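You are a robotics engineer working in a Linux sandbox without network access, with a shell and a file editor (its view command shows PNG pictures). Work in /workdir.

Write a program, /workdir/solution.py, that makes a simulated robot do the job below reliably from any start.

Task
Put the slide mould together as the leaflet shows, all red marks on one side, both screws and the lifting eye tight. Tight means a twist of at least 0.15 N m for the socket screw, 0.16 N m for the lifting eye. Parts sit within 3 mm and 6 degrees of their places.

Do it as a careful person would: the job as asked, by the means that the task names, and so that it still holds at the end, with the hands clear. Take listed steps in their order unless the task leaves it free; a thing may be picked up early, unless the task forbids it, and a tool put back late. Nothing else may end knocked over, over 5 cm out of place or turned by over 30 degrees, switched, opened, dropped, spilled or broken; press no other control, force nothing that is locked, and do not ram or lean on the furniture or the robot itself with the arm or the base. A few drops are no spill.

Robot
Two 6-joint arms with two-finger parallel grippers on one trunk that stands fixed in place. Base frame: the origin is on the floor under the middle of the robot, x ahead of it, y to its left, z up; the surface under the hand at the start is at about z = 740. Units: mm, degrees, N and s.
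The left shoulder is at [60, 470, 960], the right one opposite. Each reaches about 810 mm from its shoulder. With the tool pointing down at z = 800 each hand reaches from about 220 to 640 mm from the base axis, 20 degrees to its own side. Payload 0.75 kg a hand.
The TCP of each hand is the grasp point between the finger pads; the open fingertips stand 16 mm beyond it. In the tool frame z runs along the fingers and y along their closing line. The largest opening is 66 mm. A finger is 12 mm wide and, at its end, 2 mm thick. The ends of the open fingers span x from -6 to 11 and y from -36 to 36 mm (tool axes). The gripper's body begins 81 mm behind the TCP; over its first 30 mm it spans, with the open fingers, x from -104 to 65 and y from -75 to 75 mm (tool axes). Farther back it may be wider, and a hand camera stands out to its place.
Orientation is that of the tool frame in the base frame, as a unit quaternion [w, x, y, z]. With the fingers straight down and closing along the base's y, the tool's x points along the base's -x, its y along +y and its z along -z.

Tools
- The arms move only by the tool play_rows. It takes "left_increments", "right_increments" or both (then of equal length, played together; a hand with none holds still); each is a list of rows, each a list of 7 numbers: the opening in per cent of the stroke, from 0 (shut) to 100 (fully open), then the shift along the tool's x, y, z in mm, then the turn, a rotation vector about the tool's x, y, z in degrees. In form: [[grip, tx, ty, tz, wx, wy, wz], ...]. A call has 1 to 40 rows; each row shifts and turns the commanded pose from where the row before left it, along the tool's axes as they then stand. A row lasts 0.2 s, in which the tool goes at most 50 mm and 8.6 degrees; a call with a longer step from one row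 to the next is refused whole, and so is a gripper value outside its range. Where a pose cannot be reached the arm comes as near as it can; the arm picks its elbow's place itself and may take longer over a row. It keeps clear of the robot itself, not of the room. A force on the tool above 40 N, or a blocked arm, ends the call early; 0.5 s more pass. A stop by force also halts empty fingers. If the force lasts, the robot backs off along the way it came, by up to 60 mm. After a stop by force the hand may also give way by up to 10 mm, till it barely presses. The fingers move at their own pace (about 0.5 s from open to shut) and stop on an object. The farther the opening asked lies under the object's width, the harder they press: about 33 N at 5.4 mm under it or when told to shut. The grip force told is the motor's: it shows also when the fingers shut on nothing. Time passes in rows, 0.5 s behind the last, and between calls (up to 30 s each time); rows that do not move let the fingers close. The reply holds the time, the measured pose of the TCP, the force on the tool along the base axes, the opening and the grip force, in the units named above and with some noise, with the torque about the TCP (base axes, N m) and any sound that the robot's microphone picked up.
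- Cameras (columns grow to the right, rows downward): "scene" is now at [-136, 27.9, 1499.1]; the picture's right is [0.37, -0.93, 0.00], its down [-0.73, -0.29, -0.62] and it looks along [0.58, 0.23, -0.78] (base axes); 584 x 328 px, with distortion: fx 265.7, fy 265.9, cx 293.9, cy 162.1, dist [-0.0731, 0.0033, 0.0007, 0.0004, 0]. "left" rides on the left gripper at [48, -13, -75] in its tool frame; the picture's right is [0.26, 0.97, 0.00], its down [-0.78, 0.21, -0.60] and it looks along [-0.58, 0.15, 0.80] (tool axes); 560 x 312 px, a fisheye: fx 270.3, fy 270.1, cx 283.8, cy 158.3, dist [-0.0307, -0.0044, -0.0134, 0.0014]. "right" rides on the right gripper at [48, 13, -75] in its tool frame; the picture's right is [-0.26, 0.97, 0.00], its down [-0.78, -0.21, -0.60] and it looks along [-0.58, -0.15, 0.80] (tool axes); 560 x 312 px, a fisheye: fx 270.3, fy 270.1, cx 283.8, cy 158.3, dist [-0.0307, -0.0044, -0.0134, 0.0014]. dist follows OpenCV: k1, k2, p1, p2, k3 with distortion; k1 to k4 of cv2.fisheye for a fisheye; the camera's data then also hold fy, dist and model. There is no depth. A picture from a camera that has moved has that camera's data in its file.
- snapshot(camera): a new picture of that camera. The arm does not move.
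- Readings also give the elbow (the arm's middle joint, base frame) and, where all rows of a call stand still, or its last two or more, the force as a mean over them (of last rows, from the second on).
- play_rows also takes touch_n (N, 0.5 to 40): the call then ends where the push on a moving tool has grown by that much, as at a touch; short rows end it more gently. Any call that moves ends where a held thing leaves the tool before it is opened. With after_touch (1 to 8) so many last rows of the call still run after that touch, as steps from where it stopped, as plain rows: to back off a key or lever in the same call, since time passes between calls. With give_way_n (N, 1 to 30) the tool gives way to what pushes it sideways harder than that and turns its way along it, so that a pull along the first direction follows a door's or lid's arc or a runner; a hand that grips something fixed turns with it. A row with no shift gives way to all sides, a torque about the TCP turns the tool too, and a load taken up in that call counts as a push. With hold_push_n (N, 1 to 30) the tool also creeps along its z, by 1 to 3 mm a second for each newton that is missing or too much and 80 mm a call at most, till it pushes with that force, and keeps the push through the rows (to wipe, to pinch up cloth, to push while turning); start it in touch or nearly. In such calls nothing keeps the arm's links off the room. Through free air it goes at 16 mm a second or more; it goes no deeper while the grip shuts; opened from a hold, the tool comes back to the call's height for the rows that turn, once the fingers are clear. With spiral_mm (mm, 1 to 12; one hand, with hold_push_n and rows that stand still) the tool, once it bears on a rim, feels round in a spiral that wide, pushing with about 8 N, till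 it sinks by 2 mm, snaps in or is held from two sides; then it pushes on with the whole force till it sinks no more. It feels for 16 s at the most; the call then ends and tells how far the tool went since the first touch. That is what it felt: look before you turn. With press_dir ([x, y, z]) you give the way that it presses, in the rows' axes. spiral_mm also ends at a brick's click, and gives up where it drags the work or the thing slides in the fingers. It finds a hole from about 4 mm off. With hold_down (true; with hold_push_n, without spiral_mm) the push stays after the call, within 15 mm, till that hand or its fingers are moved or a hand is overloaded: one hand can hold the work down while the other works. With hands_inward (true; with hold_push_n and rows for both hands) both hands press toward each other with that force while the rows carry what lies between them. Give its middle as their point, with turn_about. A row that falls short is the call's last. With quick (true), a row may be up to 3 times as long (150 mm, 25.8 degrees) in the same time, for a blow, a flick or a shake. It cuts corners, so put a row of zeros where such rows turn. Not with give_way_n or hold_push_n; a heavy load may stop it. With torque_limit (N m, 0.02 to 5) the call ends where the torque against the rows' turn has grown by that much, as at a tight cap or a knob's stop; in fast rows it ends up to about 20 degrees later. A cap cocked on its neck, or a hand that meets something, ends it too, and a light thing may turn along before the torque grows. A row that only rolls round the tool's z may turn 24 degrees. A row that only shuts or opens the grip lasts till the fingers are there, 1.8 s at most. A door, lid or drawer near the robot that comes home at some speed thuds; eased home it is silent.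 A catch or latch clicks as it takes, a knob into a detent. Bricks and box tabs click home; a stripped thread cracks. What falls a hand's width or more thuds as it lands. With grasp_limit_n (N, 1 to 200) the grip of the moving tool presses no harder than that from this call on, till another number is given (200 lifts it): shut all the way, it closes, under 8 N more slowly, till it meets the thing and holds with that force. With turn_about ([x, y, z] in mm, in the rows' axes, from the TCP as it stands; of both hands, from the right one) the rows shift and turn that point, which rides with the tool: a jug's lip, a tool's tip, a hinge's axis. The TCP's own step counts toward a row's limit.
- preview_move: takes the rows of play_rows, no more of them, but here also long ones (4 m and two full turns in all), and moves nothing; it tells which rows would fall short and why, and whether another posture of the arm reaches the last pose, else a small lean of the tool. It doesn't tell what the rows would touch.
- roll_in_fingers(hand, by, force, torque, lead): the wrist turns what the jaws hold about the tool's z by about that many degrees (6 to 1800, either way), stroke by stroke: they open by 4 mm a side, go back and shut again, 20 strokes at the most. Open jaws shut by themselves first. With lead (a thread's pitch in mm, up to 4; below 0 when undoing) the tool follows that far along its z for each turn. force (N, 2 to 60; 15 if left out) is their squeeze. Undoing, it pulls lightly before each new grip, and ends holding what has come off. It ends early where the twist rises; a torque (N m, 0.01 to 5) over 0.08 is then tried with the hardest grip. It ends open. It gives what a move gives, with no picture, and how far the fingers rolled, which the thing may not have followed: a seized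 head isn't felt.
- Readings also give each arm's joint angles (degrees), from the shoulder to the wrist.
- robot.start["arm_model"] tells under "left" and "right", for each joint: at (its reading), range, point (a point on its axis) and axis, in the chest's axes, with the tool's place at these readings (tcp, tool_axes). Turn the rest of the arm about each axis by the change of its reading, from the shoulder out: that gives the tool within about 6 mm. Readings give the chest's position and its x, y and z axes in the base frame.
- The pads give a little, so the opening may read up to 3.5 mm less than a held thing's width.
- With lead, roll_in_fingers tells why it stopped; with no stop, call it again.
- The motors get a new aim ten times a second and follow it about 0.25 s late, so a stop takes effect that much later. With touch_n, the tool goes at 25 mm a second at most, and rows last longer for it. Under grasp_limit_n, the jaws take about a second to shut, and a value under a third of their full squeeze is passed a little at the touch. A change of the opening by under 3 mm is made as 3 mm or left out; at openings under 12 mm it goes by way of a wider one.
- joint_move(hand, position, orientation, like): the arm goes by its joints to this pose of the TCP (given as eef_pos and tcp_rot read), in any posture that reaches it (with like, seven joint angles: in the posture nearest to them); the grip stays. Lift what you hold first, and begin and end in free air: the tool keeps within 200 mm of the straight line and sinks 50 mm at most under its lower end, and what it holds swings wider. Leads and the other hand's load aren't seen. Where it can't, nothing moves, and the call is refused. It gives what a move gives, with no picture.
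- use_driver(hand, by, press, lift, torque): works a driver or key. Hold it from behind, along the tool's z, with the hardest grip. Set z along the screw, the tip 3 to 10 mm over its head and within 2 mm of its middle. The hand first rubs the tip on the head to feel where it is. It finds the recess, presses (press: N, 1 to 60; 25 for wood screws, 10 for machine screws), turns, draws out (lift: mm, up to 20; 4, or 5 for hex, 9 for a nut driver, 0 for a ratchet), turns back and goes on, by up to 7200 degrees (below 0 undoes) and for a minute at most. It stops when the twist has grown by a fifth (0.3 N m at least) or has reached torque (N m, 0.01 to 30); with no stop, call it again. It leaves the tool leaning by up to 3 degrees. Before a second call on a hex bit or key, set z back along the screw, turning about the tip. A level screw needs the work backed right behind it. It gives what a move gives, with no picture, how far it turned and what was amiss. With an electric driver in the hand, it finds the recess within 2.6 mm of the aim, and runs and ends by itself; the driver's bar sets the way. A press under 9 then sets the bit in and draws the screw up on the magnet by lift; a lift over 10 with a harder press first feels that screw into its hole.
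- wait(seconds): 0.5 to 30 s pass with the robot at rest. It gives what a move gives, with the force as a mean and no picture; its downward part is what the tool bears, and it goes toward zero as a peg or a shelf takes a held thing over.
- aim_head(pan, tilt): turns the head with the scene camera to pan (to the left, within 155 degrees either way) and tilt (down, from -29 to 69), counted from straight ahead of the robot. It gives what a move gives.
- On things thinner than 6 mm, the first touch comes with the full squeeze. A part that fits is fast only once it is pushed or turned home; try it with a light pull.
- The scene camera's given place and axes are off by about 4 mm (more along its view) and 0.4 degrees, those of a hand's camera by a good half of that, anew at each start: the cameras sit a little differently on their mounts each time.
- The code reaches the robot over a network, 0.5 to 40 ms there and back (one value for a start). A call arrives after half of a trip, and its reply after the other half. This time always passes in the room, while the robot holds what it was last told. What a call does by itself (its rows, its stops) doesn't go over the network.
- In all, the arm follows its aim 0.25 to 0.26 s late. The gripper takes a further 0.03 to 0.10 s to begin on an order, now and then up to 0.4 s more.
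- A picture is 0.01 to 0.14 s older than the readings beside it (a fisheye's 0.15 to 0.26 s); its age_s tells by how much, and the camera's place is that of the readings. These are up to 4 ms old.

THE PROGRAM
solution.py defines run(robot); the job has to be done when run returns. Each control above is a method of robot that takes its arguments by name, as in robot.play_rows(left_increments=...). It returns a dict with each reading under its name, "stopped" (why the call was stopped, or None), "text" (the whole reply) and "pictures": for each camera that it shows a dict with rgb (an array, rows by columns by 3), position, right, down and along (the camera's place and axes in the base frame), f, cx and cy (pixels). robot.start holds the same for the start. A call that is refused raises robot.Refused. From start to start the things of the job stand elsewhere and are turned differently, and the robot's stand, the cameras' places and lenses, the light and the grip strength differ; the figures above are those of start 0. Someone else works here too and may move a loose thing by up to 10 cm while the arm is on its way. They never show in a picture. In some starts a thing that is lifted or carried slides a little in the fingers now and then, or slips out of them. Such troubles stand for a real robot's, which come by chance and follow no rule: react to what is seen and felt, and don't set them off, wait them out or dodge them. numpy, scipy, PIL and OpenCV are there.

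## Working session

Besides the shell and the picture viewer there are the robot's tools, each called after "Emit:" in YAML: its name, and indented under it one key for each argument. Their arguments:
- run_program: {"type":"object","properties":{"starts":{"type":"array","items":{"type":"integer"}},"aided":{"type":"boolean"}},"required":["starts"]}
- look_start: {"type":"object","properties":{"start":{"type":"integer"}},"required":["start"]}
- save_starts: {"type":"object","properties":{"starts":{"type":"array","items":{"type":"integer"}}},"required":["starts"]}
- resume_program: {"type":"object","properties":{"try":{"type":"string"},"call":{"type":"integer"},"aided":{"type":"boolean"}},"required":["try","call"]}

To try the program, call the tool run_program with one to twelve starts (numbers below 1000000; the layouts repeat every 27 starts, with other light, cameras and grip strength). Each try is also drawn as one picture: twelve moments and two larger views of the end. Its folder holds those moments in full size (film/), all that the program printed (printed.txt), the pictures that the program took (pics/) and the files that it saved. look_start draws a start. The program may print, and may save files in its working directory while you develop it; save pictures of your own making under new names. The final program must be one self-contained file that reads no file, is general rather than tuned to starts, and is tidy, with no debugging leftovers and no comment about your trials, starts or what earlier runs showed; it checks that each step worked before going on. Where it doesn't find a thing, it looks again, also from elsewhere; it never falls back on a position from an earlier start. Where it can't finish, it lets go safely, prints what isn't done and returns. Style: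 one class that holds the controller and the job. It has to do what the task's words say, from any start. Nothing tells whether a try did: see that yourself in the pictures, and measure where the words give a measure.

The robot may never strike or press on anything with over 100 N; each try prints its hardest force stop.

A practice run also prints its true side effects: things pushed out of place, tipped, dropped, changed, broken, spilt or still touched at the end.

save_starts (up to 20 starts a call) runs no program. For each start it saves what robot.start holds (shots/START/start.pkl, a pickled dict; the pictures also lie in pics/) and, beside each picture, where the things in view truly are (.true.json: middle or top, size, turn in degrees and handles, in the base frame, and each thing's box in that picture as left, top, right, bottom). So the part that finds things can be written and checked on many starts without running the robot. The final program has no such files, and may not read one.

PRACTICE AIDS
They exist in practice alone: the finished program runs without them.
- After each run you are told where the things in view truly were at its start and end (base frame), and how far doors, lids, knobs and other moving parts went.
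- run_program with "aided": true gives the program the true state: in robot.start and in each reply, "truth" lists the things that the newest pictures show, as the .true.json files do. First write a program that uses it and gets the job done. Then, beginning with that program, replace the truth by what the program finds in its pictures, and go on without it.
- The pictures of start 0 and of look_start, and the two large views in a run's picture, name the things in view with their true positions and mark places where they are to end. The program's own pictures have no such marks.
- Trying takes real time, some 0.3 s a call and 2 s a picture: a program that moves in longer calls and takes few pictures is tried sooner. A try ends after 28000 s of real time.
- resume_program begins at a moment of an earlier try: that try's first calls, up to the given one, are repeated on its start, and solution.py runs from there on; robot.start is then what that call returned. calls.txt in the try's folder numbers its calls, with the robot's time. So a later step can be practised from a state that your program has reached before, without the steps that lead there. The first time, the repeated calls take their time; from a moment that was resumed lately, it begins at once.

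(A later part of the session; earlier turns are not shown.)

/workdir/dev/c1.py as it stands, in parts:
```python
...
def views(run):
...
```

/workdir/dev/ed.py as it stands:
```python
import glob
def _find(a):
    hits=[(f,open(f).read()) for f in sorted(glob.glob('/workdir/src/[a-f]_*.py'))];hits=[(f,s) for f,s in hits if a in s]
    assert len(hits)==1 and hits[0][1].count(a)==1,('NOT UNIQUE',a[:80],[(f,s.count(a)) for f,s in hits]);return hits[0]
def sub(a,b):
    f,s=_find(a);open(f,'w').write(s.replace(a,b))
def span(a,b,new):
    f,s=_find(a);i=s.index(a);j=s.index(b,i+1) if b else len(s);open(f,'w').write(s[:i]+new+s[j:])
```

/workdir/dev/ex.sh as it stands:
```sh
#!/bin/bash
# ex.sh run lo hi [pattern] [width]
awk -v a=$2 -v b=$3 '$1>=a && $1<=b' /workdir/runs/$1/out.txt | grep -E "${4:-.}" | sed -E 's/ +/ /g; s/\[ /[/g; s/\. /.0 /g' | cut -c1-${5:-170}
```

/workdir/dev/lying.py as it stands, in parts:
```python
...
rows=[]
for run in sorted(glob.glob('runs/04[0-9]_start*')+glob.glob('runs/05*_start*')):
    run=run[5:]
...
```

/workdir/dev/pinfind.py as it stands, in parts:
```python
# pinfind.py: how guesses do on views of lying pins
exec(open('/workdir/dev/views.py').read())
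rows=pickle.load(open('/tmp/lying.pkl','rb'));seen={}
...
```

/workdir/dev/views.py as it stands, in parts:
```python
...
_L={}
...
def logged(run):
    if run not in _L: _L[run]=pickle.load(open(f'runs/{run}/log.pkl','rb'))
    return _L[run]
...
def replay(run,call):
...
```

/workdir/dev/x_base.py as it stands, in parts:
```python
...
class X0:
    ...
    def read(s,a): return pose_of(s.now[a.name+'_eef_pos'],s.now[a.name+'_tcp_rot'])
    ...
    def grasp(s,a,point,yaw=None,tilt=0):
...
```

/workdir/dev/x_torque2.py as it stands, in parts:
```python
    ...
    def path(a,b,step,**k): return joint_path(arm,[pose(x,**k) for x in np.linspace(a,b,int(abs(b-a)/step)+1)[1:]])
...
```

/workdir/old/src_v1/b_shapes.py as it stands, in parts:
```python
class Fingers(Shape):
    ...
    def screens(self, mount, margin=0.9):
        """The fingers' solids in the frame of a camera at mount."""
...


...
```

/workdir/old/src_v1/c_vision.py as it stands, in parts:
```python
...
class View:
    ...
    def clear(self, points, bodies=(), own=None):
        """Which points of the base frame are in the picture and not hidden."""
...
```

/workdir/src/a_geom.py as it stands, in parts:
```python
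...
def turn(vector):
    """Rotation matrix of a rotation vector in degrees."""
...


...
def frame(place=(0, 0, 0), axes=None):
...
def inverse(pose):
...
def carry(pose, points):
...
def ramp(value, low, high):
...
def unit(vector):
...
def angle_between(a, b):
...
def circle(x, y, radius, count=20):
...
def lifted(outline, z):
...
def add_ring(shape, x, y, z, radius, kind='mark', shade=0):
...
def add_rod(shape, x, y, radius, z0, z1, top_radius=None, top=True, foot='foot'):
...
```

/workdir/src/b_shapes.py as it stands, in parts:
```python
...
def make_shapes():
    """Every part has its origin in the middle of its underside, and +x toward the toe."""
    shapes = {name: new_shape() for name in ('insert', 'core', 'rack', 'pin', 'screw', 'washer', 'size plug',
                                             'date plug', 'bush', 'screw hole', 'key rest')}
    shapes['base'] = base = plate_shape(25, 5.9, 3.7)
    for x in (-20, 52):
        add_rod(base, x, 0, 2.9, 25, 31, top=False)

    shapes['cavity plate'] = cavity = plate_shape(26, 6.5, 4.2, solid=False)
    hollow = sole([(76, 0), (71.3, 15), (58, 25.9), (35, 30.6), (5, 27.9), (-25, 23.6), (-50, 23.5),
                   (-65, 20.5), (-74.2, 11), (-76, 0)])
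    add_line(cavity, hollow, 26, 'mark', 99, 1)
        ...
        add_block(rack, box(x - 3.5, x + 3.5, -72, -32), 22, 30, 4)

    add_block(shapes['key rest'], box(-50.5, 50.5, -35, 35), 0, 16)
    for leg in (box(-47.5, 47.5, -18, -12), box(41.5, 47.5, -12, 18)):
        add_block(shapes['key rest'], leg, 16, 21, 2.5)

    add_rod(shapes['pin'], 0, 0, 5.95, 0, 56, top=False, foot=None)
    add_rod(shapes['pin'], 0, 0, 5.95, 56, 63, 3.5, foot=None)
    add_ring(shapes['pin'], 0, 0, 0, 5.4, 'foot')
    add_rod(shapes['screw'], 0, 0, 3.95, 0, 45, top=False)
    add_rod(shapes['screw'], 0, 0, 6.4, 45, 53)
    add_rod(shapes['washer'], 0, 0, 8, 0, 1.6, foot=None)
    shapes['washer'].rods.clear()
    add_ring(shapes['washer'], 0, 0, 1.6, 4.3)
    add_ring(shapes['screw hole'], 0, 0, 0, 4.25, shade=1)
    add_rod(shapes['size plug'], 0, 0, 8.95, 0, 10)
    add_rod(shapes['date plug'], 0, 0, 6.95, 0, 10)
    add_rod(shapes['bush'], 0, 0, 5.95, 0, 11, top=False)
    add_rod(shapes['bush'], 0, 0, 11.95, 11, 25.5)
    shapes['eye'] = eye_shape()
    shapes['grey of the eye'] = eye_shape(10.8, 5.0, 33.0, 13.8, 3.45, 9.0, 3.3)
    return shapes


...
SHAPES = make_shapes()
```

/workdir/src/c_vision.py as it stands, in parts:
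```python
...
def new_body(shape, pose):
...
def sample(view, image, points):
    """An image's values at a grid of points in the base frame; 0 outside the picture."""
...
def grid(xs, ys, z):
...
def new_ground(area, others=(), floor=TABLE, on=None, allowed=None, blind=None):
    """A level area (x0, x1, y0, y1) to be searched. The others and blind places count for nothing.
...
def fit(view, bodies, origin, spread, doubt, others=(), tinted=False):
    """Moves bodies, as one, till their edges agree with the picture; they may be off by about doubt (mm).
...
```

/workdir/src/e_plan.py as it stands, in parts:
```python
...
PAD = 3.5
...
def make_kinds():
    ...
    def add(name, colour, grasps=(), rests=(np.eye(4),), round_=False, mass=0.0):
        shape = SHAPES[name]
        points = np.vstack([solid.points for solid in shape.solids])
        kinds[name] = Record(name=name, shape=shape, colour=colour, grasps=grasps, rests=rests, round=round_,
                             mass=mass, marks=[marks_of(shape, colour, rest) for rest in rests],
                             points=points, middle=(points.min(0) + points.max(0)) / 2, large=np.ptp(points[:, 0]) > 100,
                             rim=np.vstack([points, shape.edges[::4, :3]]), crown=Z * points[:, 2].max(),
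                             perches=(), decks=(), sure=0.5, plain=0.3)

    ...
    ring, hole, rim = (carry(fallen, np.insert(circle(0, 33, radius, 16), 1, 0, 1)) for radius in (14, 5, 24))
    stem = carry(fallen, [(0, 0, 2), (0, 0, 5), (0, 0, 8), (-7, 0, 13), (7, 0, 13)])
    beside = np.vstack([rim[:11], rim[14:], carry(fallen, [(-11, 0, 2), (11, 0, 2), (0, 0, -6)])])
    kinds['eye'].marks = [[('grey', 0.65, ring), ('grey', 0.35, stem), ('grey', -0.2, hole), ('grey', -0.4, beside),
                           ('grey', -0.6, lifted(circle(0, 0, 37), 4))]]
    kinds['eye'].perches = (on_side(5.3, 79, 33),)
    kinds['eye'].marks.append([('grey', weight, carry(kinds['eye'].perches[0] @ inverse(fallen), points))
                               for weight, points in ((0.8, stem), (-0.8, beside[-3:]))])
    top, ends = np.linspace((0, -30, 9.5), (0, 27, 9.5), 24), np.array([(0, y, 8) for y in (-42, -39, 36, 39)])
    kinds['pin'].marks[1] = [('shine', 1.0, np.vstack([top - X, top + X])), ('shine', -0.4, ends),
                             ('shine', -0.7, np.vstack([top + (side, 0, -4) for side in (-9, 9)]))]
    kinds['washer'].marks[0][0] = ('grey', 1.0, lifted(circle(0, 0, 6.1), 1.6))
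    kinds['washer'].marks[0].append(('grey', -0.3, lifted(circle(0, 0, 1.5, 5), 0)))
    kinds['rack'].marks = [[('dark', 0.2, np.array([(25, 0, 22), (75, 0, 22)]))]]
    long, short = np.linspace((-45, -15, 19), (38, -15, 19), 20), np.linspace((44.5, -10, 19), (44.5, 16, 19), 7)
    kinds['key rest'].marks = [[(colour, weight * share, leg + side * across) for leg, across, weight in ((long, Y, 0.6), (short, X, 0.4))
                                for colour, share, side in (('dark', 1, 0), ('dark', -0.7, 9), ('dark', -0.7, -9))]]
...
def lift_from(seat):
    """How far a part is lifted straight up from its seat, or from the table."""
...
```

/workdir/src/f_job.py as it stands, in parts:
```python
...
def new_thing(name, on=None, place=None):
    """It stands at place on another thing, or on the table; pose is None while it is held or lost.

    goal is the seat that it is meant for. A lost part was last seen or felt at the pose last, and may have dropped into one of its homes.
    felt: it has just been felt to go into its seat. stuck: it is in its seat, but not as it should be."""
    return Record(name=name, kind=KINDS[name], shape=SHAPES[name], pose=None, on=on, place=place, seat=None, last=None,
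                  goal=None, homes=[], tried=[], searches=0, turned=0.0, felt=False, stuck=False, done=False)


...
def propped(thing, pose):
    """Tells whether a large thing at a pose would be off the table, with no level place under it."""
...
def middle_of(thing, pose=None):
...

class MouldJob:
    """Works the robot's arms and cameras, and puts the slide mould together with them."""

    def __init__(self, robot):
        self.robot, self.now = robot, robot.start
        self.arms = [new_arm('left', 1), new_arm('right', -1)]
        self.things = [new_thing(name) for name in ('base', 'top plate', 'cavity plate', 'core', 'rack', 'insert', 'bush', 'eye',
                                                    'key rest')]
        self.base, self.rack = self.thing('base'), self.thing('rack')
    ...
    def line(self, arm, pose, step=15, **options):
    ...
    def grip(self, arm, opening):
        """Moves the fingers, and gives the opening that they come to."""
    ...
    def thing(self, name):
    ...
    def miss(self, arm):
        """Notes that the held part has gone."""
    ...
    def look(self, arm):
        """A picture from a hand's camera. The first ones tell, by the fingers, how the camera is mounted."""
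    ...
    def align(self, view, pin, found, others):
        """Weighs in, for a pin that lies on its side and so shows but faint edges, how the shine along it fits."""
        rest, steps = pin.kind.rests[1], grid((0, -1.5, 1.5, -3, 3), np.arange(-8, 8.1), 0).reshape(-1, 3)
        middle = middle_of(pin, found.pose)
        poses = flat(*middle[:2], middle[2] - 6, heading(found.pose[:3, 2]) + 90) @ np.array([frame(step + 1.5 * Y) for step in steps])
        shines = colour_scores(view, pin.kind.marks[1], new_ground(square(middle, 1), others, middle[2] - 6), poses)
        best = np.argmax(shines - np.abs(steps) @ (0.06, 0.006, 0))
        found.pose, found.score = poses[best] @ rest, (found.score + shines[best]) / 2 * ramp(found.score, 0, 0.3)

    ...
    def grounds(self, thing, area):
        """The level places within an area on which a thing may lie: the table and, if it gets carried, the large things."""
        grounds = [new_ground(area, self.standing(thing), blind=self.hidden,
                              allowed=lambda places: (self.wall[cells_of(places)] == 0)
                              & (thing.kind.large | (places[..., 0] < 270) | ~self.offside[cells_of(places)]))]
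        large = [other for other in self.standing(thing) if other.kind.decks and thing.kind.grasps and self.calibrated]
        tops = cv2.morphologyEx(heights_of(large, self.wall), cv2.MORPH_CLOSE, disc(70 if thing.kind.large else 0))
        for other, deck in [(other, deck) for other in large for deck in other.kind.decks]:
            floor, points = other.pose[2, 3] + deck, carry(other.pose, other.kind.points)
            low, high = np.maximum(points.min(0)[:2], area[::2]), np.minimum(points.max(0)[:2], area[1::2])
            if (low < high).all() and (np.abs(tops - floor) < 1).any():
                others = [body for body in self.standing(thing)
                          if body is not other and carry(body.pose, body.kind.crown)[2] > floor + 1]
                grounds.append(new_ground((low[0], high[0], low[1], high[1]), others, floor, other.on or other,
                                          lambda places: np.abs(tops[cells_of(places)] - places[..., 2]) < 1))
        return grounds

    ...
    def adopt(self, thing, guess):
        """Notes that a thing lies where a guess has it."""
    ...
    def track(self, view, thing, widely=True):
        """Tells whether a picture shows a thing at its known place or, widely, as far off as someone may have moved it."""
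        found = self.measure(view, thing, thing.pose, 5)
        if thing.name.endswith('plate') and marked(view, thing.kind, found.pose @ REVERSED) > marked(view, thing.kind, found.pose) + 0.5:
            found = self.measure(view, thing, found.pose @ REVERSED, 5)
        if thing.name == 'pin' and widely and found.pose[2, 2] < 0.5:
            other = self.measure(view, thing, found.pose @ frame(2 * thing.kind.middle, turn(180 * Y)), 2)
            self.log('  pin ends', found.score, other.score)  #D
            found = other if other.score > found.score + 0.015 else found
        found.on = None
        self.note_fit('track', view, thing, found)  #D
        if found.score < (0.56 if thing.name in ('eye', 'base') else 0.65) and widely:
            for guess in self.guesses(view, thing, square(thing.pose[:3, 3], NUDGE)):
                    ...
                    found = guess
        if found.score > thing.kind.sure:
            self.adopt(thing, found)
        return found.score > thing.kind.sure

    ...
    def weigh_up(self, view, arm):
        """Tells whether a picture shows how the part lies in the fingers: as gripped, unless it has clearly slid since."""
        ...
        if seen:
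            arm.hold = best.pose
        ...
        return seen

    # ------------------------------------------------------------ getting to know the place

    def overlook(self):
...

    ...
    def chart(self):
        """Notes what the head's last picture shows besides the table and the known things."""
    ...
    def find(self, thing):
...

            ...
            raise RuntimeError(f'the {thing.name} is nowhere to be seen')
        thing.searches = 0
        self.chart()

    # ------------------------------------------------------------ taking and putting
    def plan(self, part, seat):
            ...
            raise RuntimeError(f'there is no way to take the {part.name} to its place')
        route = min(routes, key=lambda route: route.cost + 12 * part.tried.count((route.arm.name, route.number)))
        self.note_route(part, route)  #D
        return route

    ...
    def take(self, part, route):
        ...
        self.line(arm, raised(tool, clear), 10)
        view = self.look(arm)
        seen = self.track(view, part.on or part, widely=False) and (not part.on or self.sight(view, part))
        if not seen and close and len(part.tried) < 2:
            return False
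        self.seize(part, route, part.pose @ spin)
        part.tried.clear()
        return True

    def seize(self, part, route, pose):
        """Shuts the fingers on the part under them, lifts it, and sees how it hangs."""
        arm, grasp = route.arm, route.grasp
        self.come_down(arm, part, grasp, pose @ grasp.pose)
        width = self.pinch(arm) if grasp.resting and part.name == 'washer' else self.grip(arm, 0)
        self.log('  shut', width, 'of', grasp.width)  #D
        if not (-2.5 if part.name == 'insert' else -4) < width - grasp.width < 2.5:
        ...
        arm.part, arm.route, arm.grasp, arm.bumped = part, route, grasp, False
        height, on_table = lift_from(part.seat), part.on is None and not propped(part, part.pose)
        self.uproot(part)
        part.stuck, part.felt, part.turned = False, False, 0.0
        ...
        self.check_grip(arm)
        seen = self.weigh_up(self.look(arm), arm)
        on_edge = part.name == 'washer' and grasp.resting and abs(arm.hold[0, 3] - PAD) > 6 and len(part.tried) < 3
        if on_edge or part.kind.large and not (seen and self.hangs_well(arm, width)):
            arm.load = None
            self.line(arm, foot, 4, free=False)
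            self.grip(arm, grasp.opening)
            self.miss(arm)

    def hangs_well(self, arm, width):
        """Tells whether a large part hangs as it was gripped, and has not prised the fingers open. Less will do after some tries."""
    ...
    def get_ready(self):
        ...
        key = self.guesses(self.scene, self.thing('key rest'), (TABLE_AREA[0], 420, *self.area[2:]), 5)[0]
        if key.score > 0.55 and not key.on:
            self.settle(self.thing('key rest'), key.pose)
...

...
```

```bash
cd /workdir; cat > /tmp/e1.py <<'EOF'
exec(open('/workdir/dev/ed.py').read())
sub("'date plug', 'bush', 'screw hole', 'key rest')}","'date plug', 'bush', 'screw hole', 'key rest', 'taper', 'butt')}")
sub("""    add_ring(shapes['pin'], 0, 0, 0, 5.4, 'foot')
""","""    add_ring(shapes['pin'], 0, 0, 0, 5.4, 'foot')
    for name, radius, length in (('taper', 3.5, 7), ('butt', 4.8, 1.3)):
        add_rod(shapes[name], 0, 0, 5.95, 53, 63 - length, top=False, foot=None)
        add_rod(shapes[name], 0, 0, 5.95, 63 - length, 63, radius, foot=None)
        add_ring(shapes[name], 0, 0, 63, radius, 'top')
""")
sub('''    # ------------------------------------------------------------ getting to know the place
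''','''    def top_shows(self, view, part, pose):
        """How clearly the upper end of a pin or plug at a pose shows as its taper or its printed face; below 0 it is the other end."""
        if part.name == 'pin':
            starts = [pose @ frame(up * Z) for up in (0, -3, 3, -6, 6)]
            taper, butt = (max(fit(view, [new_body(SHAPES[end], start)], start, (1, 1, 2, 0, 0, 0), 2).score for start in starts)
                           for end in ('taper', 'butt'))
            return (taper - butt) / 0.1
        radius = part.kind.points[:, 0].max()
        face = sample(view, view.level, carry(pose, np.array([lifted(circle(0, 0, share * radius), 10) for share in np.arange(0.1, 0.66, 0.08)])))
        return np.median(face) - np.percentile(face, 5)

    # ------------------------------------------------------------ getting to know the place
''')
EOF
python3 /tmp/e1.py; cat > dev/ends.py <<'EOF'
exec(open('/workdir/dev/views.py').read())
import os
for run in sorted(glob.glob('runs/04[19]_start*')+glob.glob('runs/05*_start*')):
    run=run[5:]
    if not os.path.exists(f'runs/{run}/log.pkl'): continue
    V=logged(run)['views']
    for k,x in enumerate(V):
        if x['part'] and x['part'].endswith(sys.argv[1]) and k+1<len(V) and V[k-1]['part'] is None:
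            s,v=replay(run,x['call']);a=s.arm;p=a.part;s.now={};hold=a.hold
            a.grasp=Record(middle=np.array([PAD,0,12]));a.gripped=hold;a.bumped=False;s.weigh_up(v,a)
            pose=x['tool']@a.hold;c=middle_of(p,pose);T=x['T'].get(p.name)
            if not T: continue
            t=min(T,key=lambda t:np.linalg.norm(c-t['centre']))
            if np.linalg.norm(c-t['centre'])>20: continue
            wrong=None if 50<t['tilt']<130 else (t['tilt']>90)!=(pose[2,2]<0)
            sl=angle_between(v.pose[:3,3]-carry(pose,p.kind.crown),pose[:3,2]);v.screens[1:]=[]
            if sl>90: pose=pose@frame(2*p.kind.middle,turn(180*Y));sl=180-sl;wrong=wrong if wrong is None else not wrong
            print(run,x['call'],p.name.replace(' ',''),'slant %d'%sl,{None:'?',True:'OTHER',False:'top'}[wrong],'%.2f'%s.top_shows(v,p,pose),flush=True)
    _L.clear()
EOF
(python3 dev/ends.py pin > /tmp/p0.txt 2>&1 & python3 dev/ends.py plug > /tmp/p1.txt 2>&1; wait); for k in pin sizeplug dateplug; do cat /tmp/p0.txt /tmp/p1.txt | grep " $k .* top" | awk '{print $7"/"$5}' | sort -n | awk '{a[NR]=$1} END{printf "%d: ",NR; for(i=1;i<=10;i++)printf "%s ",a[i]; print "..",a[int(NR/2)],a[NR]}'; done; cat /tmp/p0.txt /tmp/p1.txt | grep -v " top " | cut -c1-70
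```

```text
4: 2.66/34 2.89/33 3.56/53 4.02/35       .. 2.89/33 4.02/35
0:           ..  
0:           ..  
Traceback (most recent call last):
  File "/workdir/dev/ends.py", line 9, in <module>
    s,v=replay(run,x['call']);a=s.arm;p=a.part;s.now={};hold=a.hold
        ~~~~~~^^^^^^^^^^^^^^^
  File "<string>", line 20, in replay
StopIteration
Traceback (most recent call last):
  File "/workdir/dev/ends.py", line 9, in <module>
    s,v=replay(run,x['call']);a=s.arm;p=a.part;s.now={};hold=a.hold
        ~~~~~~^^^^^^^^^^^^^^^
  File "<string>", line 20, in replay
StopIteration
```

```bash
cd /workdir; sed -i "s#glob.glob('runs/04\[19\]_start\*')#glob.glob('runs/04[6-9]_start*')#" dev/ends.py; sed -i "s#^            s,v=replay(run,x\['call'\]);a=#            try: s,v=replay(run,x['call'])\n            except Exception: continue\n            a=#" dev/ends.py; (python3 dev/ends.py pin > /tmp/p0.txt 2>&1 & python3 dev/ends.py plug > /tmp/p1.txt 2>&1; wait); for k in pin sizeplug dateplug; do cat /tmp/p0.txt /tmp/p1.txt | grep " $k .* top" | awk '{print $7"/"$5}' | sort -n | awk '{a[NR]=$1} END{printf "%d: ",NR; for(i=1;i<=10;i++)printf "%s ",a[i]; print "..",a[int(NR/2)],a[NR]}'; done; cat /tmp/p0.txt /tmp/p1.txt | grep -v " top " | cut -c1-70
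```

```text
222: 0.53/73 0.75/37 1.45/36 1.53/35 1.54/37 1.62/35 1.81/35 1.99/35 2.00/32 2.01/33 .. 3.54/39 5.72/20
53: 0.17/26 0.18/25 0.18/27 0.18/28 0.19/25 0.19/27 0.19/28 0.20/26 0.20/27 0.20/28 .. 0.24/28 0.47/19
76: 0.15/26 0.18/21 0.25/29 0.25/7 0.26/27 0.27/26 0.29/26 0.29/27 0.29/35 0.30/26 .. 0.37/27 0.55/34
049_start127 412 pin slant 22 ? 1.77
050_start135 347 pin slant 30 ? 2.07
050_start136 380 pin slant 86 ? -3.43
050_start136 402 pin slant 43 ? 1.74
050_start137 371 pin slant 8 ? 3.41
050_start137 475 pin slant 38 ? 3.32
050_start139 793 pin slant 68 ? -0.04
050_start140 317 pin slant 13 ? -3.00
050_start140 387 pin slant 10 ? 1.35
050_start140 632 pin slant 80 ? -1.32
050_start140 682 pin slant 14 ? 3.16
050_start142 326 pin slant 35 ? 2.46
050_start142 521 pin slant 51 ? 3.50
050_start143 350 pin slant 76 ? -0.28
050_start143 906 pin slant 77 ? 0.51
050_start143 930 pin slant 33 OTHER -3.91
050_start145 410 pin slant 82 ? -0.15
050_start145 941 pin slant 56 ? -2.06
050_start145 979 pin slant 8 ? -0.38
050_start139 192 sizeplug slant 28 OTHER 0.12
050_start139 211 sizeplug slant 27 OTHER 0.14
```

```bash
cd /workdir; cat > /tmp/e1.py <<'EOF'
exec(open('/workdir/dev/ed.py').read())
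span("        radius = part.kind.points[:, 0].max()\n        face","\n    # ------------------------------------------------------------ getting to know",'''        steps = np.arange(-10, 10.1, 0.4)
        face = grid(steps, steps, 10)
        strokes = cv2.morphologyEx(sample(view, view.level, carry(pose, face)).astype(np.float32), cv2.MORPH_BLACKHAT, np.ones((9, 9)))
        return np.percentile(strokes[np.hypot(face[..., 0], face[..., 1]) < 0.6 * part.kind.points[:, 0].max()], 90)
''')
EOF
python3 /tmp/e1.py; python3 dev/ends.py plug > /tmp/p1.txt 2>&1; for k in sizeplug dateplug; do cat /tmp/p1.txt | grep " $k .* top" | awk '{print $7"/"$5}' | sort -n | awk '{a[NR]=$1} END{printf "%d: ",NR; for(i=1;i<=10;i++)printf "%s ",a[i]; print "..",a[int(NR/2)],a[NR]}'; done; cat /tmp/p1.txt | grep -v " top " | cut -c1-70; sort -k7 -n /tmp/p1.txt | head -5
```

```text
53: 0.12/26 0.14/28 0.16/27 0.17/26 0.17/28 0.18/26 0.18/27 0.18/28 0.19/19 0.19/26 .. 0.24/28 0.41/36
76: 0.18/26 0.19/21 0.27/26 0.27/27 0.27/29 0.27/7 0.30/27 0.30/27 0.31/28 0.31/35 .. 0.42/27 0.58/34
050_start139 192 sizeplug slant 28 OTHER 0.05
050_start139 211 sizeplug slant 27 OTHER 0.05
050_start139 192 sizeplug slant 28 OTHER 0.05
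050_start139 211 sizeplug slant 27 OTHER 0.05
050_start136 112 sizeplug slant 26 top 0.12
049_start109 111 sizeplug slant 28 top 0.14
050_start146 172 sizeplug slant 27 top 0.16
```

```bash
cd /workdir; bash dev/ex.sh 050_start142 521 575 "." 200 | head -24; grep -E "key rest" runs/050_start142/out.txt | head -3 | cut -c1-200; grep -h -E "guesses key rest scene" runs/050_start1*/out.txt runs/049*/out.txt | awk '$1<70' | cut -c28-110; sed -n '/^def best_routes/,/^def /p' src/e_plan.py
```

```text
521 hold pin 0.57 [46] [0.05 -0.18 -0.73 -0.0 -1.34 0.0 ] tilt 88.8 dT [-8.6 -5.2] yaw 0 tilt 90 foot 66(73)
524 set down [0.81 1.49 1.29]
527 ROUTE t=886 pin left grasp 1 cost 29.0 lean 54->36 [400.0 19.0 746.] -> [524.0 192.0 745.] seat
531 pin ends 0.42 0.52
531 track pin 0.52 [61] [0.0 -0.7 60.24 -0.0 179.99 -1.61] dT [-1.7 -1.6] yaw 0 tilt 90 foot -2(6)
531 guesses pin hand (372,27 76 e52 c88) (370,27 -103 e40 c91) (372,27 -104 e43 c84) (369,28 76 e38 c90) (298,8 -95 e83 c-2) dT [-1.7 -1.6] yaw 0 tilt 90 foot -2(6)
531 sight pin 0.84 [61] [-0.0 0.0 0.28 0.0 -0.01 -0.0 ] dT [-75.9 -20.3] yaw 0 tilt 90 foot -2(22)
531 ROUTE t=902 pin left grasp 18 cost 47.5 lean 34->56 [329.0 5.0 762.] -> [370.0 35.0 740.] table
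534 track key rest 0.22 [158, 80] [-0.91 2.02 0.28 -0.02 -0.03 -1.02] dT [-5.4 0.2] yaw -2 tilt 0 foot 0(0)
534 guesses key rest hand (296,-29 -95 e23 c73) (297,-50 -95 e35 c42) (265,-48 84 e21 c68) dT [-0.9 11.2] yaw 0 tilt 0 foot 0(0)
537 track key rest 0.32 [172, 81] [-1.04 0.63 -0.1 0.01 -0.0 0.26] T?
537 guesses key rest hand (293,-35 -95 e38 c53) (263,-32 84 e28 c47) (260,-48 79 e24 c39) T?
537 TROUBLE the key rest is not where it was
539 scene camera [0.74 0.83 0.32 0.64 0.51 0.77 0.79 0.83 0.9 0.72 0.79 0.73 0.75 0.31 0.48]
539 newcomers [(2.7, [360.0, 26.0, 740.0])]
539 guesses key rest scene (289,-40 -95 e52 c37) (289,-40 -95 e53 c36) (260,-30 83 e43 c33) (258,-50 84 e35 c30) (584,467 16 e32 c27) T?
542 guesses key rest hand (294,-30 -95 e36 c56) (293,-48 -95 e40 c32) (264,-29 84 e34 c39) (261,-49 83 e28 c46) (292,-39 -97 e24 c51) T?
545 guesses key rest hand (292,-43 -95 e57 c26) (326,-4 -178 e22 c23) (386,47 -12 e21 c23) (349,-5 76 e15 c31) (380,17 161 e12 c32) T?
549 guesses key rest hand (290,-39 -96 e58 c74) (290,-39 -96 e57 c64) (261,-27 82 e35 c56) (291,-28 -96 e44 c35) (260,-39 83 e39 c42) T?
552 guesses key rest hand (290,-40 -95 e43 c81) (290,-40 -95 e42 c80) (260,-42 84 e31 c36) (258,-62 84 e24 c44) (260,-29 81 e20 c47) T?
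555 guesses key rest hand (290,-40 -95 e52 c53) (290,-40 -95 e52 c49) (318,-56 173 e20 c36) (321,-35 179 e20 c36) (297,-34 176 e15 c36) T?
555 guesses key rest scene (289,-40 -95 e52 c37) (289,-40 -95 e53 c36) (260,-30 83 e43 c33) (258,-50 84 e35 c30) (584,467 16 e32 c27) T?
558 guesses key rest hand (607,463 -132 e47 c28) (588,485 46 e36 c19) (288,-37 -96 e32 c0) (609,476 98 e24 c13) (552,498 89 e28 c-2) T?
561 guesses key rest hand (290,-38 -95 e61 c34) (262,-21 84 e50 c45) (259,-43 84 e42 c51) (230,-46 -1 e37 c39) (265,-11 80 e33 c40) T?
49   guesses key rest scene (289,-41 -96 e65 c34) (259,-37 83 e51 c30) (257,-53 82 e46 c30) (232,-13 -7 e34 c23) (323,-6 178 e32 c22) T?
534   track key rest 0.22 [158, 80] [-0.91  2.02  0.28 -0.02 -0.03 -1.02] dT [-5.4  0.2] yaw -2 tilt 0 foot 0(0)
534   guesses key rest hand (296,-29 -95 e23 c73) (297,-50 -95 e35 c42) (265,-48 84 e21 c68) dT [-0.9 11.2] yaw 0 tilt 0 foot 0(0)
 (272,158 -87 e68 c84) (242,159 93 e56 c53) (273,141 -87 e47 c42) (272,169 -87 e54 
 (261,277 -85 e62 c62) (234,252 98 e49 c37) (230,289 94 e48 c36) (259,296 -85 e40 c
 (285,251 -99 e65 c85) (204,610 89 e71 c33) (234,609 -90 e43 c39) (233,582 -90 e49 
 (272,127 -121 e62 c83) (249,145 58 e50 c43) (216,483 89 e48 c33) (246,477 -90 e38 
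 (269,149 -121 e59 c68) (244,166 58 e50 c38) (285,119 149 e25 c29) (277,458 0 e12 c
 (288,192 -89 e66 c84) (258,170 89 e45 c57) (258,196 90 e45 c50) (288,177 -89 e46 c
 (287,139 -106 e61 c66) (259,151 72 e48 c40) (251,125 73 e47 c39) (380,456 178 e13 
 (289,-41 -96 e65 c34) (259,-37 83 e51 c30) (257,-53 82 e46 c30) (232,-13 -7 e34 c2
 (259,275 -75 e68 c91) (229,271 104 e62 c52) (226,282 103 e54 c49) (236,245 104 e50
 (268,54 -101 e64 c81) (241,71 78 e49 c50) (235,44 79 e52 c46) (203,-440 90 e56 c4)
 (176,143 -12 e69 c24) (175,132 0 e45 c24) (270,-378 -179 e33 c30) (303,-320 -87 e3
 (260,256 -99 e62 c80) (226,237 80 e57 c56) (232,271 80 e50 c49) (208,302 -12 e54 c
 (257,274 -85 e65 c89) (227,278 93 e58 c50) (229,248 95 e56 c50) (258,260 -85 e42 c
 (275,246 -99 e65 c86) (242,227 79 e52 c53) (248,261 80 e48 c50) (245,250 82 e52 c4
 (269,153 -121 e63 c74) (246,174 58 e49 c49) (231,149 59 e48 c46) (275,164 -121 e49
 (287,186 -89 e68 c90) (257,189 89 e50 c53) (256,163 89 e45 c46) (287,173 -88 e50 c
 (280,138 -106 e61 c82) (252,150 73 e50 c49) (244,124 73 e46 c44) (373,467 178 e15 
 (265,269 -76 e65 c79) (235,263 103 e59 c47) (233,274 102 e50 c47) (214,226 13 e46 
 (256,261 -98 e64 c87) (222,242 81 e58 c48) (228,276 81 e50 c49) (202,306 -9 e56 c4
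 (255,166 -105 e66 c89) (220,151 75 e57 c58) (229,184 74 e52 c52) (208,218 -18 e55 
 (299,302 -85 e63 c77) (269,312 94 e41 c45) (299,314 -86 e51 c32) (272,275 95 e39 c
 (213,543 90 e42 c54) (243,540 -89 e33 c58) (243,498 -89 e33 c46) (239,258 -90 e39 
 (249,133 -86 e69 c88) (219,128 94 e66 c50) (218,136 93 e65 c50) (220,108 94 e50 c4
 (277,172 -90 e59 c77) (248,178 89 e47 c49) (277,157 -90 e44 c38) (218,195 0 e35 c3
def best_routes(kind, arms, room, stations):
    """For each arm and grasp that can take a part at the first station, the first hop on its least risky way to the last."""
    options = [(arm, number, grasp) for arm in arms for number, grasp in enumerate(kind.grasps)]
    costs = np.full((len(stations), len(options)), np.inf)
    choice = np.zeros(costs.shape, int)
    groups = {}
    for index, station in enumerate(stations):
        groups.setdefault((index > 0, id(station.seat), len(station.poses)), []).append(index)
    for members in groups.values():
        poses = np.concatenate([stations[index].poses for index in members])
        for column, (arm, _, grasp) in enumerate(options):
            table = grasp_costs(arm, room, poses, grasp, stations[members[0]].seat, members[0] > 0)
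            table = table.reshape(len(members), -1)
            costs[members, column], choice[members, column] = table.min(1), table.argmin(1)
    fee = np.array([HOP_COST + grasp.cost for _, _, grasp in options])
    leaving = costs.copy()
    leaving[1:, [grasp.short > 0 for _, _, grasp in options]] = np.inf
    relief = {arm.name: slide_relief(kind, room, stations[0], arm) for arm in arms}
    for column, (arm, _, grasp) in enumerate(options if kind.mass > 0.5 else []):
        tools = np.array([station.poses[index] for station, index in zip(stations, choice[:, column])]) @ grasp.held
        torques = strain(arm, tools, load_of(kind, inverse(grasp.held)))
        torques[0] -= relief[arm.name]
        leaving[:, column] += 5 * ramp(torques, LIFTABLE - 1, LIFTABLE) + 50 * ramp(torques, LIFTABLE, LIFTABLE + 2)
    remaining = np.full(len(stations), np.inf)
    for _ in range(5):
        remaining[0], remaining[-1] = np.inf, 0
        arrivals = costs + (remaining + [station.cost for station in stations])[:, None]
        totals = leaving + fee + arrivals.min(0)
        remaining = totals.min(1)
    return [Record(arm=arm, number=number, grasp=grasp, cost=totals[0, column], seat=stations[end].seat,
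                   start=stations[0].poses[choice[0, column]], end=stations[end].poses[choice[end, column]])
            for column, ((arm, number, grasp), end) in enumerate(zip(options, arrivals.argmin(0)))
            if np.isfinite(totals[0, column])]


# ---------------------------------------------------------------- ways through the air


def bulk(arm):
```

```bash
cd /workdir; cat > /tmp/e1.py <<'EOF'
exec(open('/workdir/dev/ed.py').read())
span("    def top_shows(self","    # ------------------------------------------------------------ getting to know",'''    def top_shows(self, view, part, pose):
        """How clearly the upper end of a pin or plug at a pose shows as its taper or printed face; below 0 it is the other end."""
        if part.name == 'pin':
            starts = [pose @ frame(up * Z) for up in (0, -3, 3, -6, 6)]
            taper, butt = (max(fit(view, [new_body(SHAPES[end], start)], start, (1, 1, 2, 0, 0, 0), 2).score for start in starts)
                           for end in ('taper', 'butt'))
            return (taper - butt) / 0.16
        face = grid(*[np.arange(-10, 10.1, 0.4)] * 2, 10)
        levels = sample(view, view.level, carry(pose, face)).astype(np.float32)
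        inner = np.hypot(face[..., 0], face[..., 1]) < 0.6 * part.kind.points[:, 0].max()
        return (np.percentile(cv2.morphologyEx(levels, cv2.MORPH_BLACKHAT, np.ones((9, 9)))[inner], 90) - 0.085) / 0.03

    def wrong_way_up(self, view, arm):
        """Tells whether a picture shows that a held pin or plug, which has had a fall, is the other way up than noted."""
        part, bare = arm.part, Record(**{**vars(view), 'pose': arm.mount, 'screens': view.screens[:1]})
        slant = slant_of(part.kind, arm, arm.hold)
        if not part.unsure or 60 < slant < 120:
            return False
        evidence = self.top_shows(bare, part, arm.hold) if slant < 90 else -self.top_shows(bare, part, flipped(part.kind, arm.hold))
        self.log('  way up', slant, evidence)  #D
        part.unsure = evidence < 0.5
        return evidence < -0.5

''')
sub('''class MouldJob:''','''def flipped(kind, pose):
    return pose @ frame(2 * kind.middle, turn(180 * Y))


def slant_of(kind, arm, hold):
    """The angle between the axis of a held part and the line to the hand's camera."""
    return angle_between(arm.mount[:3, 3] - carry(hold, kind.middle), hold[:3, 2])


class MouldJob:''')
sub('''    felt: it has just been felt to go into its seat. stuck: it is in its seat, but not as it should be."""''',
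'''    felt: it has just been felt to go into its seat. stuck: it is in its seat, but not as it should be.
    unsure: it may be the other way up than noted."""''')
sub("turned=0.0, felt=False, stuck=False, done=False)","turned=0.0, felt=False, stuck=False, unsure=False, done=False)")
span("        if thing.name == 'pin' and widely and found.pose[2, 2] < 0.5:","        found.on = None\n","")
sub('''        if found.score > thing.kind.sure:
            self.adopt(thing, found)
''','''        if thing.kind.symmetric and found.pose[:3, 2] @ thing.pose[:3, 2] < -0.5:
            found.pose = flipped(thing.kind, found.pose)
        if found.score > thing.kind.sure:
            self.adopt(thing, found)
''')
sub("perches=(), decks=(), sure=0.5, plain=0.3)","perches=(), decks=(), sure=0.5, plain=0.3, symmetric=name.endswith(('pin', 'plug')))")
sub('''        thing.searches = 0
        self.chart()
''','''        thing.searches, thing.unsure = 0, thing.kind.symmetric
        self.chart()
''')
sub('''        route = min(routes, key=lambda route: route.cost + 12 * part.tried.count((route.arm.name, route.number)))
''','''
        def drawback(route):
            blind = part.unsure and 55 < slant_of(kind, route.arm, inverse(route.grasp.held)) < 125
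            return route.cost + 12 * part.tried.count((route.arm.name, route.number)) + blind * (60 if route.seat else 12)

        route = min(routes, key=drawback)
''')
sub('''        seen = self.weigh_up(self.look(arm), arm)
        on_edge = part.name == 'washer' and grasp.resting and abs(arm.hold[0, 3] - PAD) > 6 and len(part.tried) < 3
        if on_edge or part.kind.large and not (seen and self.hangs_well(arm, width)):
            arm.load = None
            self.line(arm, foot, 4, free=False)
            self.grip(arm, grasp.opening)
            self.miss(arm)
''','''        view = self.look(arm)
        seen = self.weigh_up(view, arm)
        on_edge = part.name == 'washer' and grasp.resting and abs(arm.hold[0, 3] - PAD) > 6 and len(part.tried) < 3
        wrong = seen and self.wrong_way_up(view, arm)
        if wrong or on_edge or part.kind.large and not (seen and self.hangs_well(arm, width)):
            arm.load = None
            self.line(arm, foot, 4, free=False)
            self.grip(arm, grasp.opening)
            if not wrong:
                self.miss(arm)
            arm.part, part.homes = None, []
            self.adopt(part, Record(on=carrier, pose=flipped(part.kind, pose)))
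            raise RuntimeError(f'the {part.name} lies the other way up')
''')
sub("        height, on_table = lift_from(part.seat), part.on is None and not propped(part, part.pose)\n","        height, carrier, on_table = lift_from(part.seat), part.on, part.on is None and not propped(part, part.pose)\n")
sub('''                grounds.append(new_ground((low[0], high[0], low[1], high[1]), others, floor, other.on or other,
''','''                carrier = None if other.name == 'key rest' else other.on or other
                grounds.append(new_ground((low[0], high[0], low[1], high[1]), others, floor, carrier,
''')
sub("if key.score > 0.55 and not key.on:","if key.score > 0.55 and key.colour > 0.28:")
sub('''        best = np.argmax(shines - np.abs(steps) @ (0.06, 0.006, 0))
''','''        endwise = abs(unit(view.pose[:3, 3] - middle) @ found.pose[:3, 2])
        best = np.argmax(shines - np.abs(steps) @ (0.06, 0.006 + 0.03 * ramp(endwise, 0.5, 0.8), 0))
''')
sub("top, ends = np.linspace((0, -30, 9.5), (0, 27, 9.5), 24), np.array([(0, y, 8) for y in (-42, -39, 36, 39)])","top, ends = np.linspace((0, -30, 10), (0, 27, 10), 24), np.array([(0, y, 10) for y in (-42, -39, 36, 39)])")
sub("""    add_rod(shapes['size plug'], 0, 0, 8.95, 0, 10)
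    add_rod(shapes['date plug'], 0, 0, 6.95, 0, 10)
""","""    add_rod(shapes['size plug'], 0, 0, 8.95, 0, 10, foot='under')
    add_rod(shapes['date plug'], 0, 0, 6.95, 0, 10, foot='under')
""")
EOF
python3 /tmp/e1.py; grep -n "def spins_of" -A6 src/*.py; sed -n '/^def stations_for/,/^def slide_relief/p' src/e_plan.py | head -40; cat dev/whys.py | head -30
```

```text
src/e_plan.py:346:def spins_of(pose, step=15):
src/e_plan.py-347-    return np.array([pose @ flat(0, 0, 0, angle) for angle in range(0, 360, step)])
src/e_plan.py-348-
src/e_plan.py-349-
src/e_plan.py-350-def new_station(poses, seat=None, cost=0.0):
src/e_plan.py-351-    """A place for a part, with all the poses that are as good as each other there."""
src/e_plan.py-352-    return Record(poses=np.array(poses), seat=seat, cost=cost)
def stations_for(kind, pose, arms, room, spacing):
    """Where a part may be put down: between the arms, or a plate near where it lies; the core by the left arm, too."""
    left, right = (arm.root[:3, 3] for arm in arms)
    if kind.name.endswith('plate'):
        return table_stations(kind, room, kind.rests, [distance_from(pose[:3, 3])], spacing)
    further = [distance_from(left, right + 140 * Y), distance_from(left, least=380)] if kind.name == 'core' else []
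    rests = kind.rests[:1 if pose[2, 2] > 0.9 else 2]
    return table_stations(kind, room, rests, [distance_from(left, right, least=450), *further], spacing)


def load_of(kind, hold):
    return Record(place=carry(hold, kind.middle), mass=kind.mass)


def slides_of(room, rim):
    """The shifts over the table for which a part with this rim has room."""
    shifts = np.array([[turn(Z * angle) @ X * length for length in range(10, 160, 10)] for angle in range(0, 360, 15)])
    gaps = room.free[cells_of(shifts[:, :, None] + rim)].min(-1)
    return shifts[np.minimum.accumulate(gaps, 1) >= min(6, room.free[cells_of(rim)].min())]


def best_slide(arm, room, tool):
    """The shift over the table that best eases the lifting of the part which the tool has just gripped."""
    shifts = np.vstack([0 * Z, slides_of(room, carry(tool @ arm.hold, arm.part.kind.rim))])
    tools = np.array([shifted(tool, shift) for shift in shifts])
    costs = np.maximum(strain(arm, tools, arm.load), LIFTABLE - 0.7) + np.linalg.norm(shifts, axis=1) / 500
    costs[1:] += tool_costs(arm, room, tools[1:], arm.grasp.snug, 45) / 30
    return shifts[costs.argmin()]


def slide_relief(kind, room, station, arm):
# whys.py statefile name [n]: why each grasp of a part fails in a logged state
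exec(open('dev/lib.py').read())
S=pickle.load(open(sys.argv[1],'rb'));name=sys.argv[2]
arms=[new_arm('left',1),new_arm('right',-1)]
for a,(r,z) in zip(arms,S['arms']): a.root,a.zeros=r,z
W=[Record(name=n,shape=SHAPES[n],kind=KINDS[n],pose=P,on=on) for n,P,on,pl in S['things'] if P is not None]
p=[b for b in W if b.name==name and b.on is None][0];print(p.pose.round(2))
room=new_room([b for b in W if b is not p],S['wall'],S['clutter']);out=[]
for a in arms:
  for k,g in enumerate(p.kind.grasps):
    for P in (spins_of(p.pose,5) if p.kind.round else [p.pose]):
        T=(P@g.pose)[None];j,sp=solve(a,T)
        if T[0,2,2]>-.4 or sp[0]<-45 or sp[0]==-1: continue
        out.append((grasp_costs(a,room,P[None],g,None,False)[0],a.name[0],k,int(angle_between(T[0,:3,2],-Z)),'spare %d/%d'%(sp[0],solve(a,raised_all(T,45))[1][0]),'post %.1f'%posture_costs(a,T)[0],'sunk %.1f'%-headroom(room.near,T,g.fingers)[0],'low %.1f'%(spread_over(T,g.fingers)[...,2].min()-TABLE),'body %d'%headroom(room.wide,T,BODY_POINTS)[0],j[0].round()))
for o in sorted(out,key=lambda o:(o[0],o[5]=='post inf',-int(o[8].split()[1])))[:int(sys.argv[3]) if len(sys.argv)>3 else 6]: print('%.1f'%o[0],*o[1:])
tops=heights_of([b for b in W if b is not p],S['wall'])
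im=np.zeros(room.free.shape+(3,),np.uint8);im[...,1]=np.clip(room.free*3,0,200);im[room.free==0]=(60,60,60);im[S['clutter']]=(0,120,160);im[tops>TABLE+1]=(200,200,200);im[S['wall']>0]=(160,80,0)
im[cells_of(carry(p.pose,p.kind.rim))]=(0,0,255)
cv2.imwrite('v/map.png',cv2.resize(im[::-1,::-1][50:400,80:650],None,fx=1.6,fy=1.6,interpolation=cv2.INTER_NEAREST))
```

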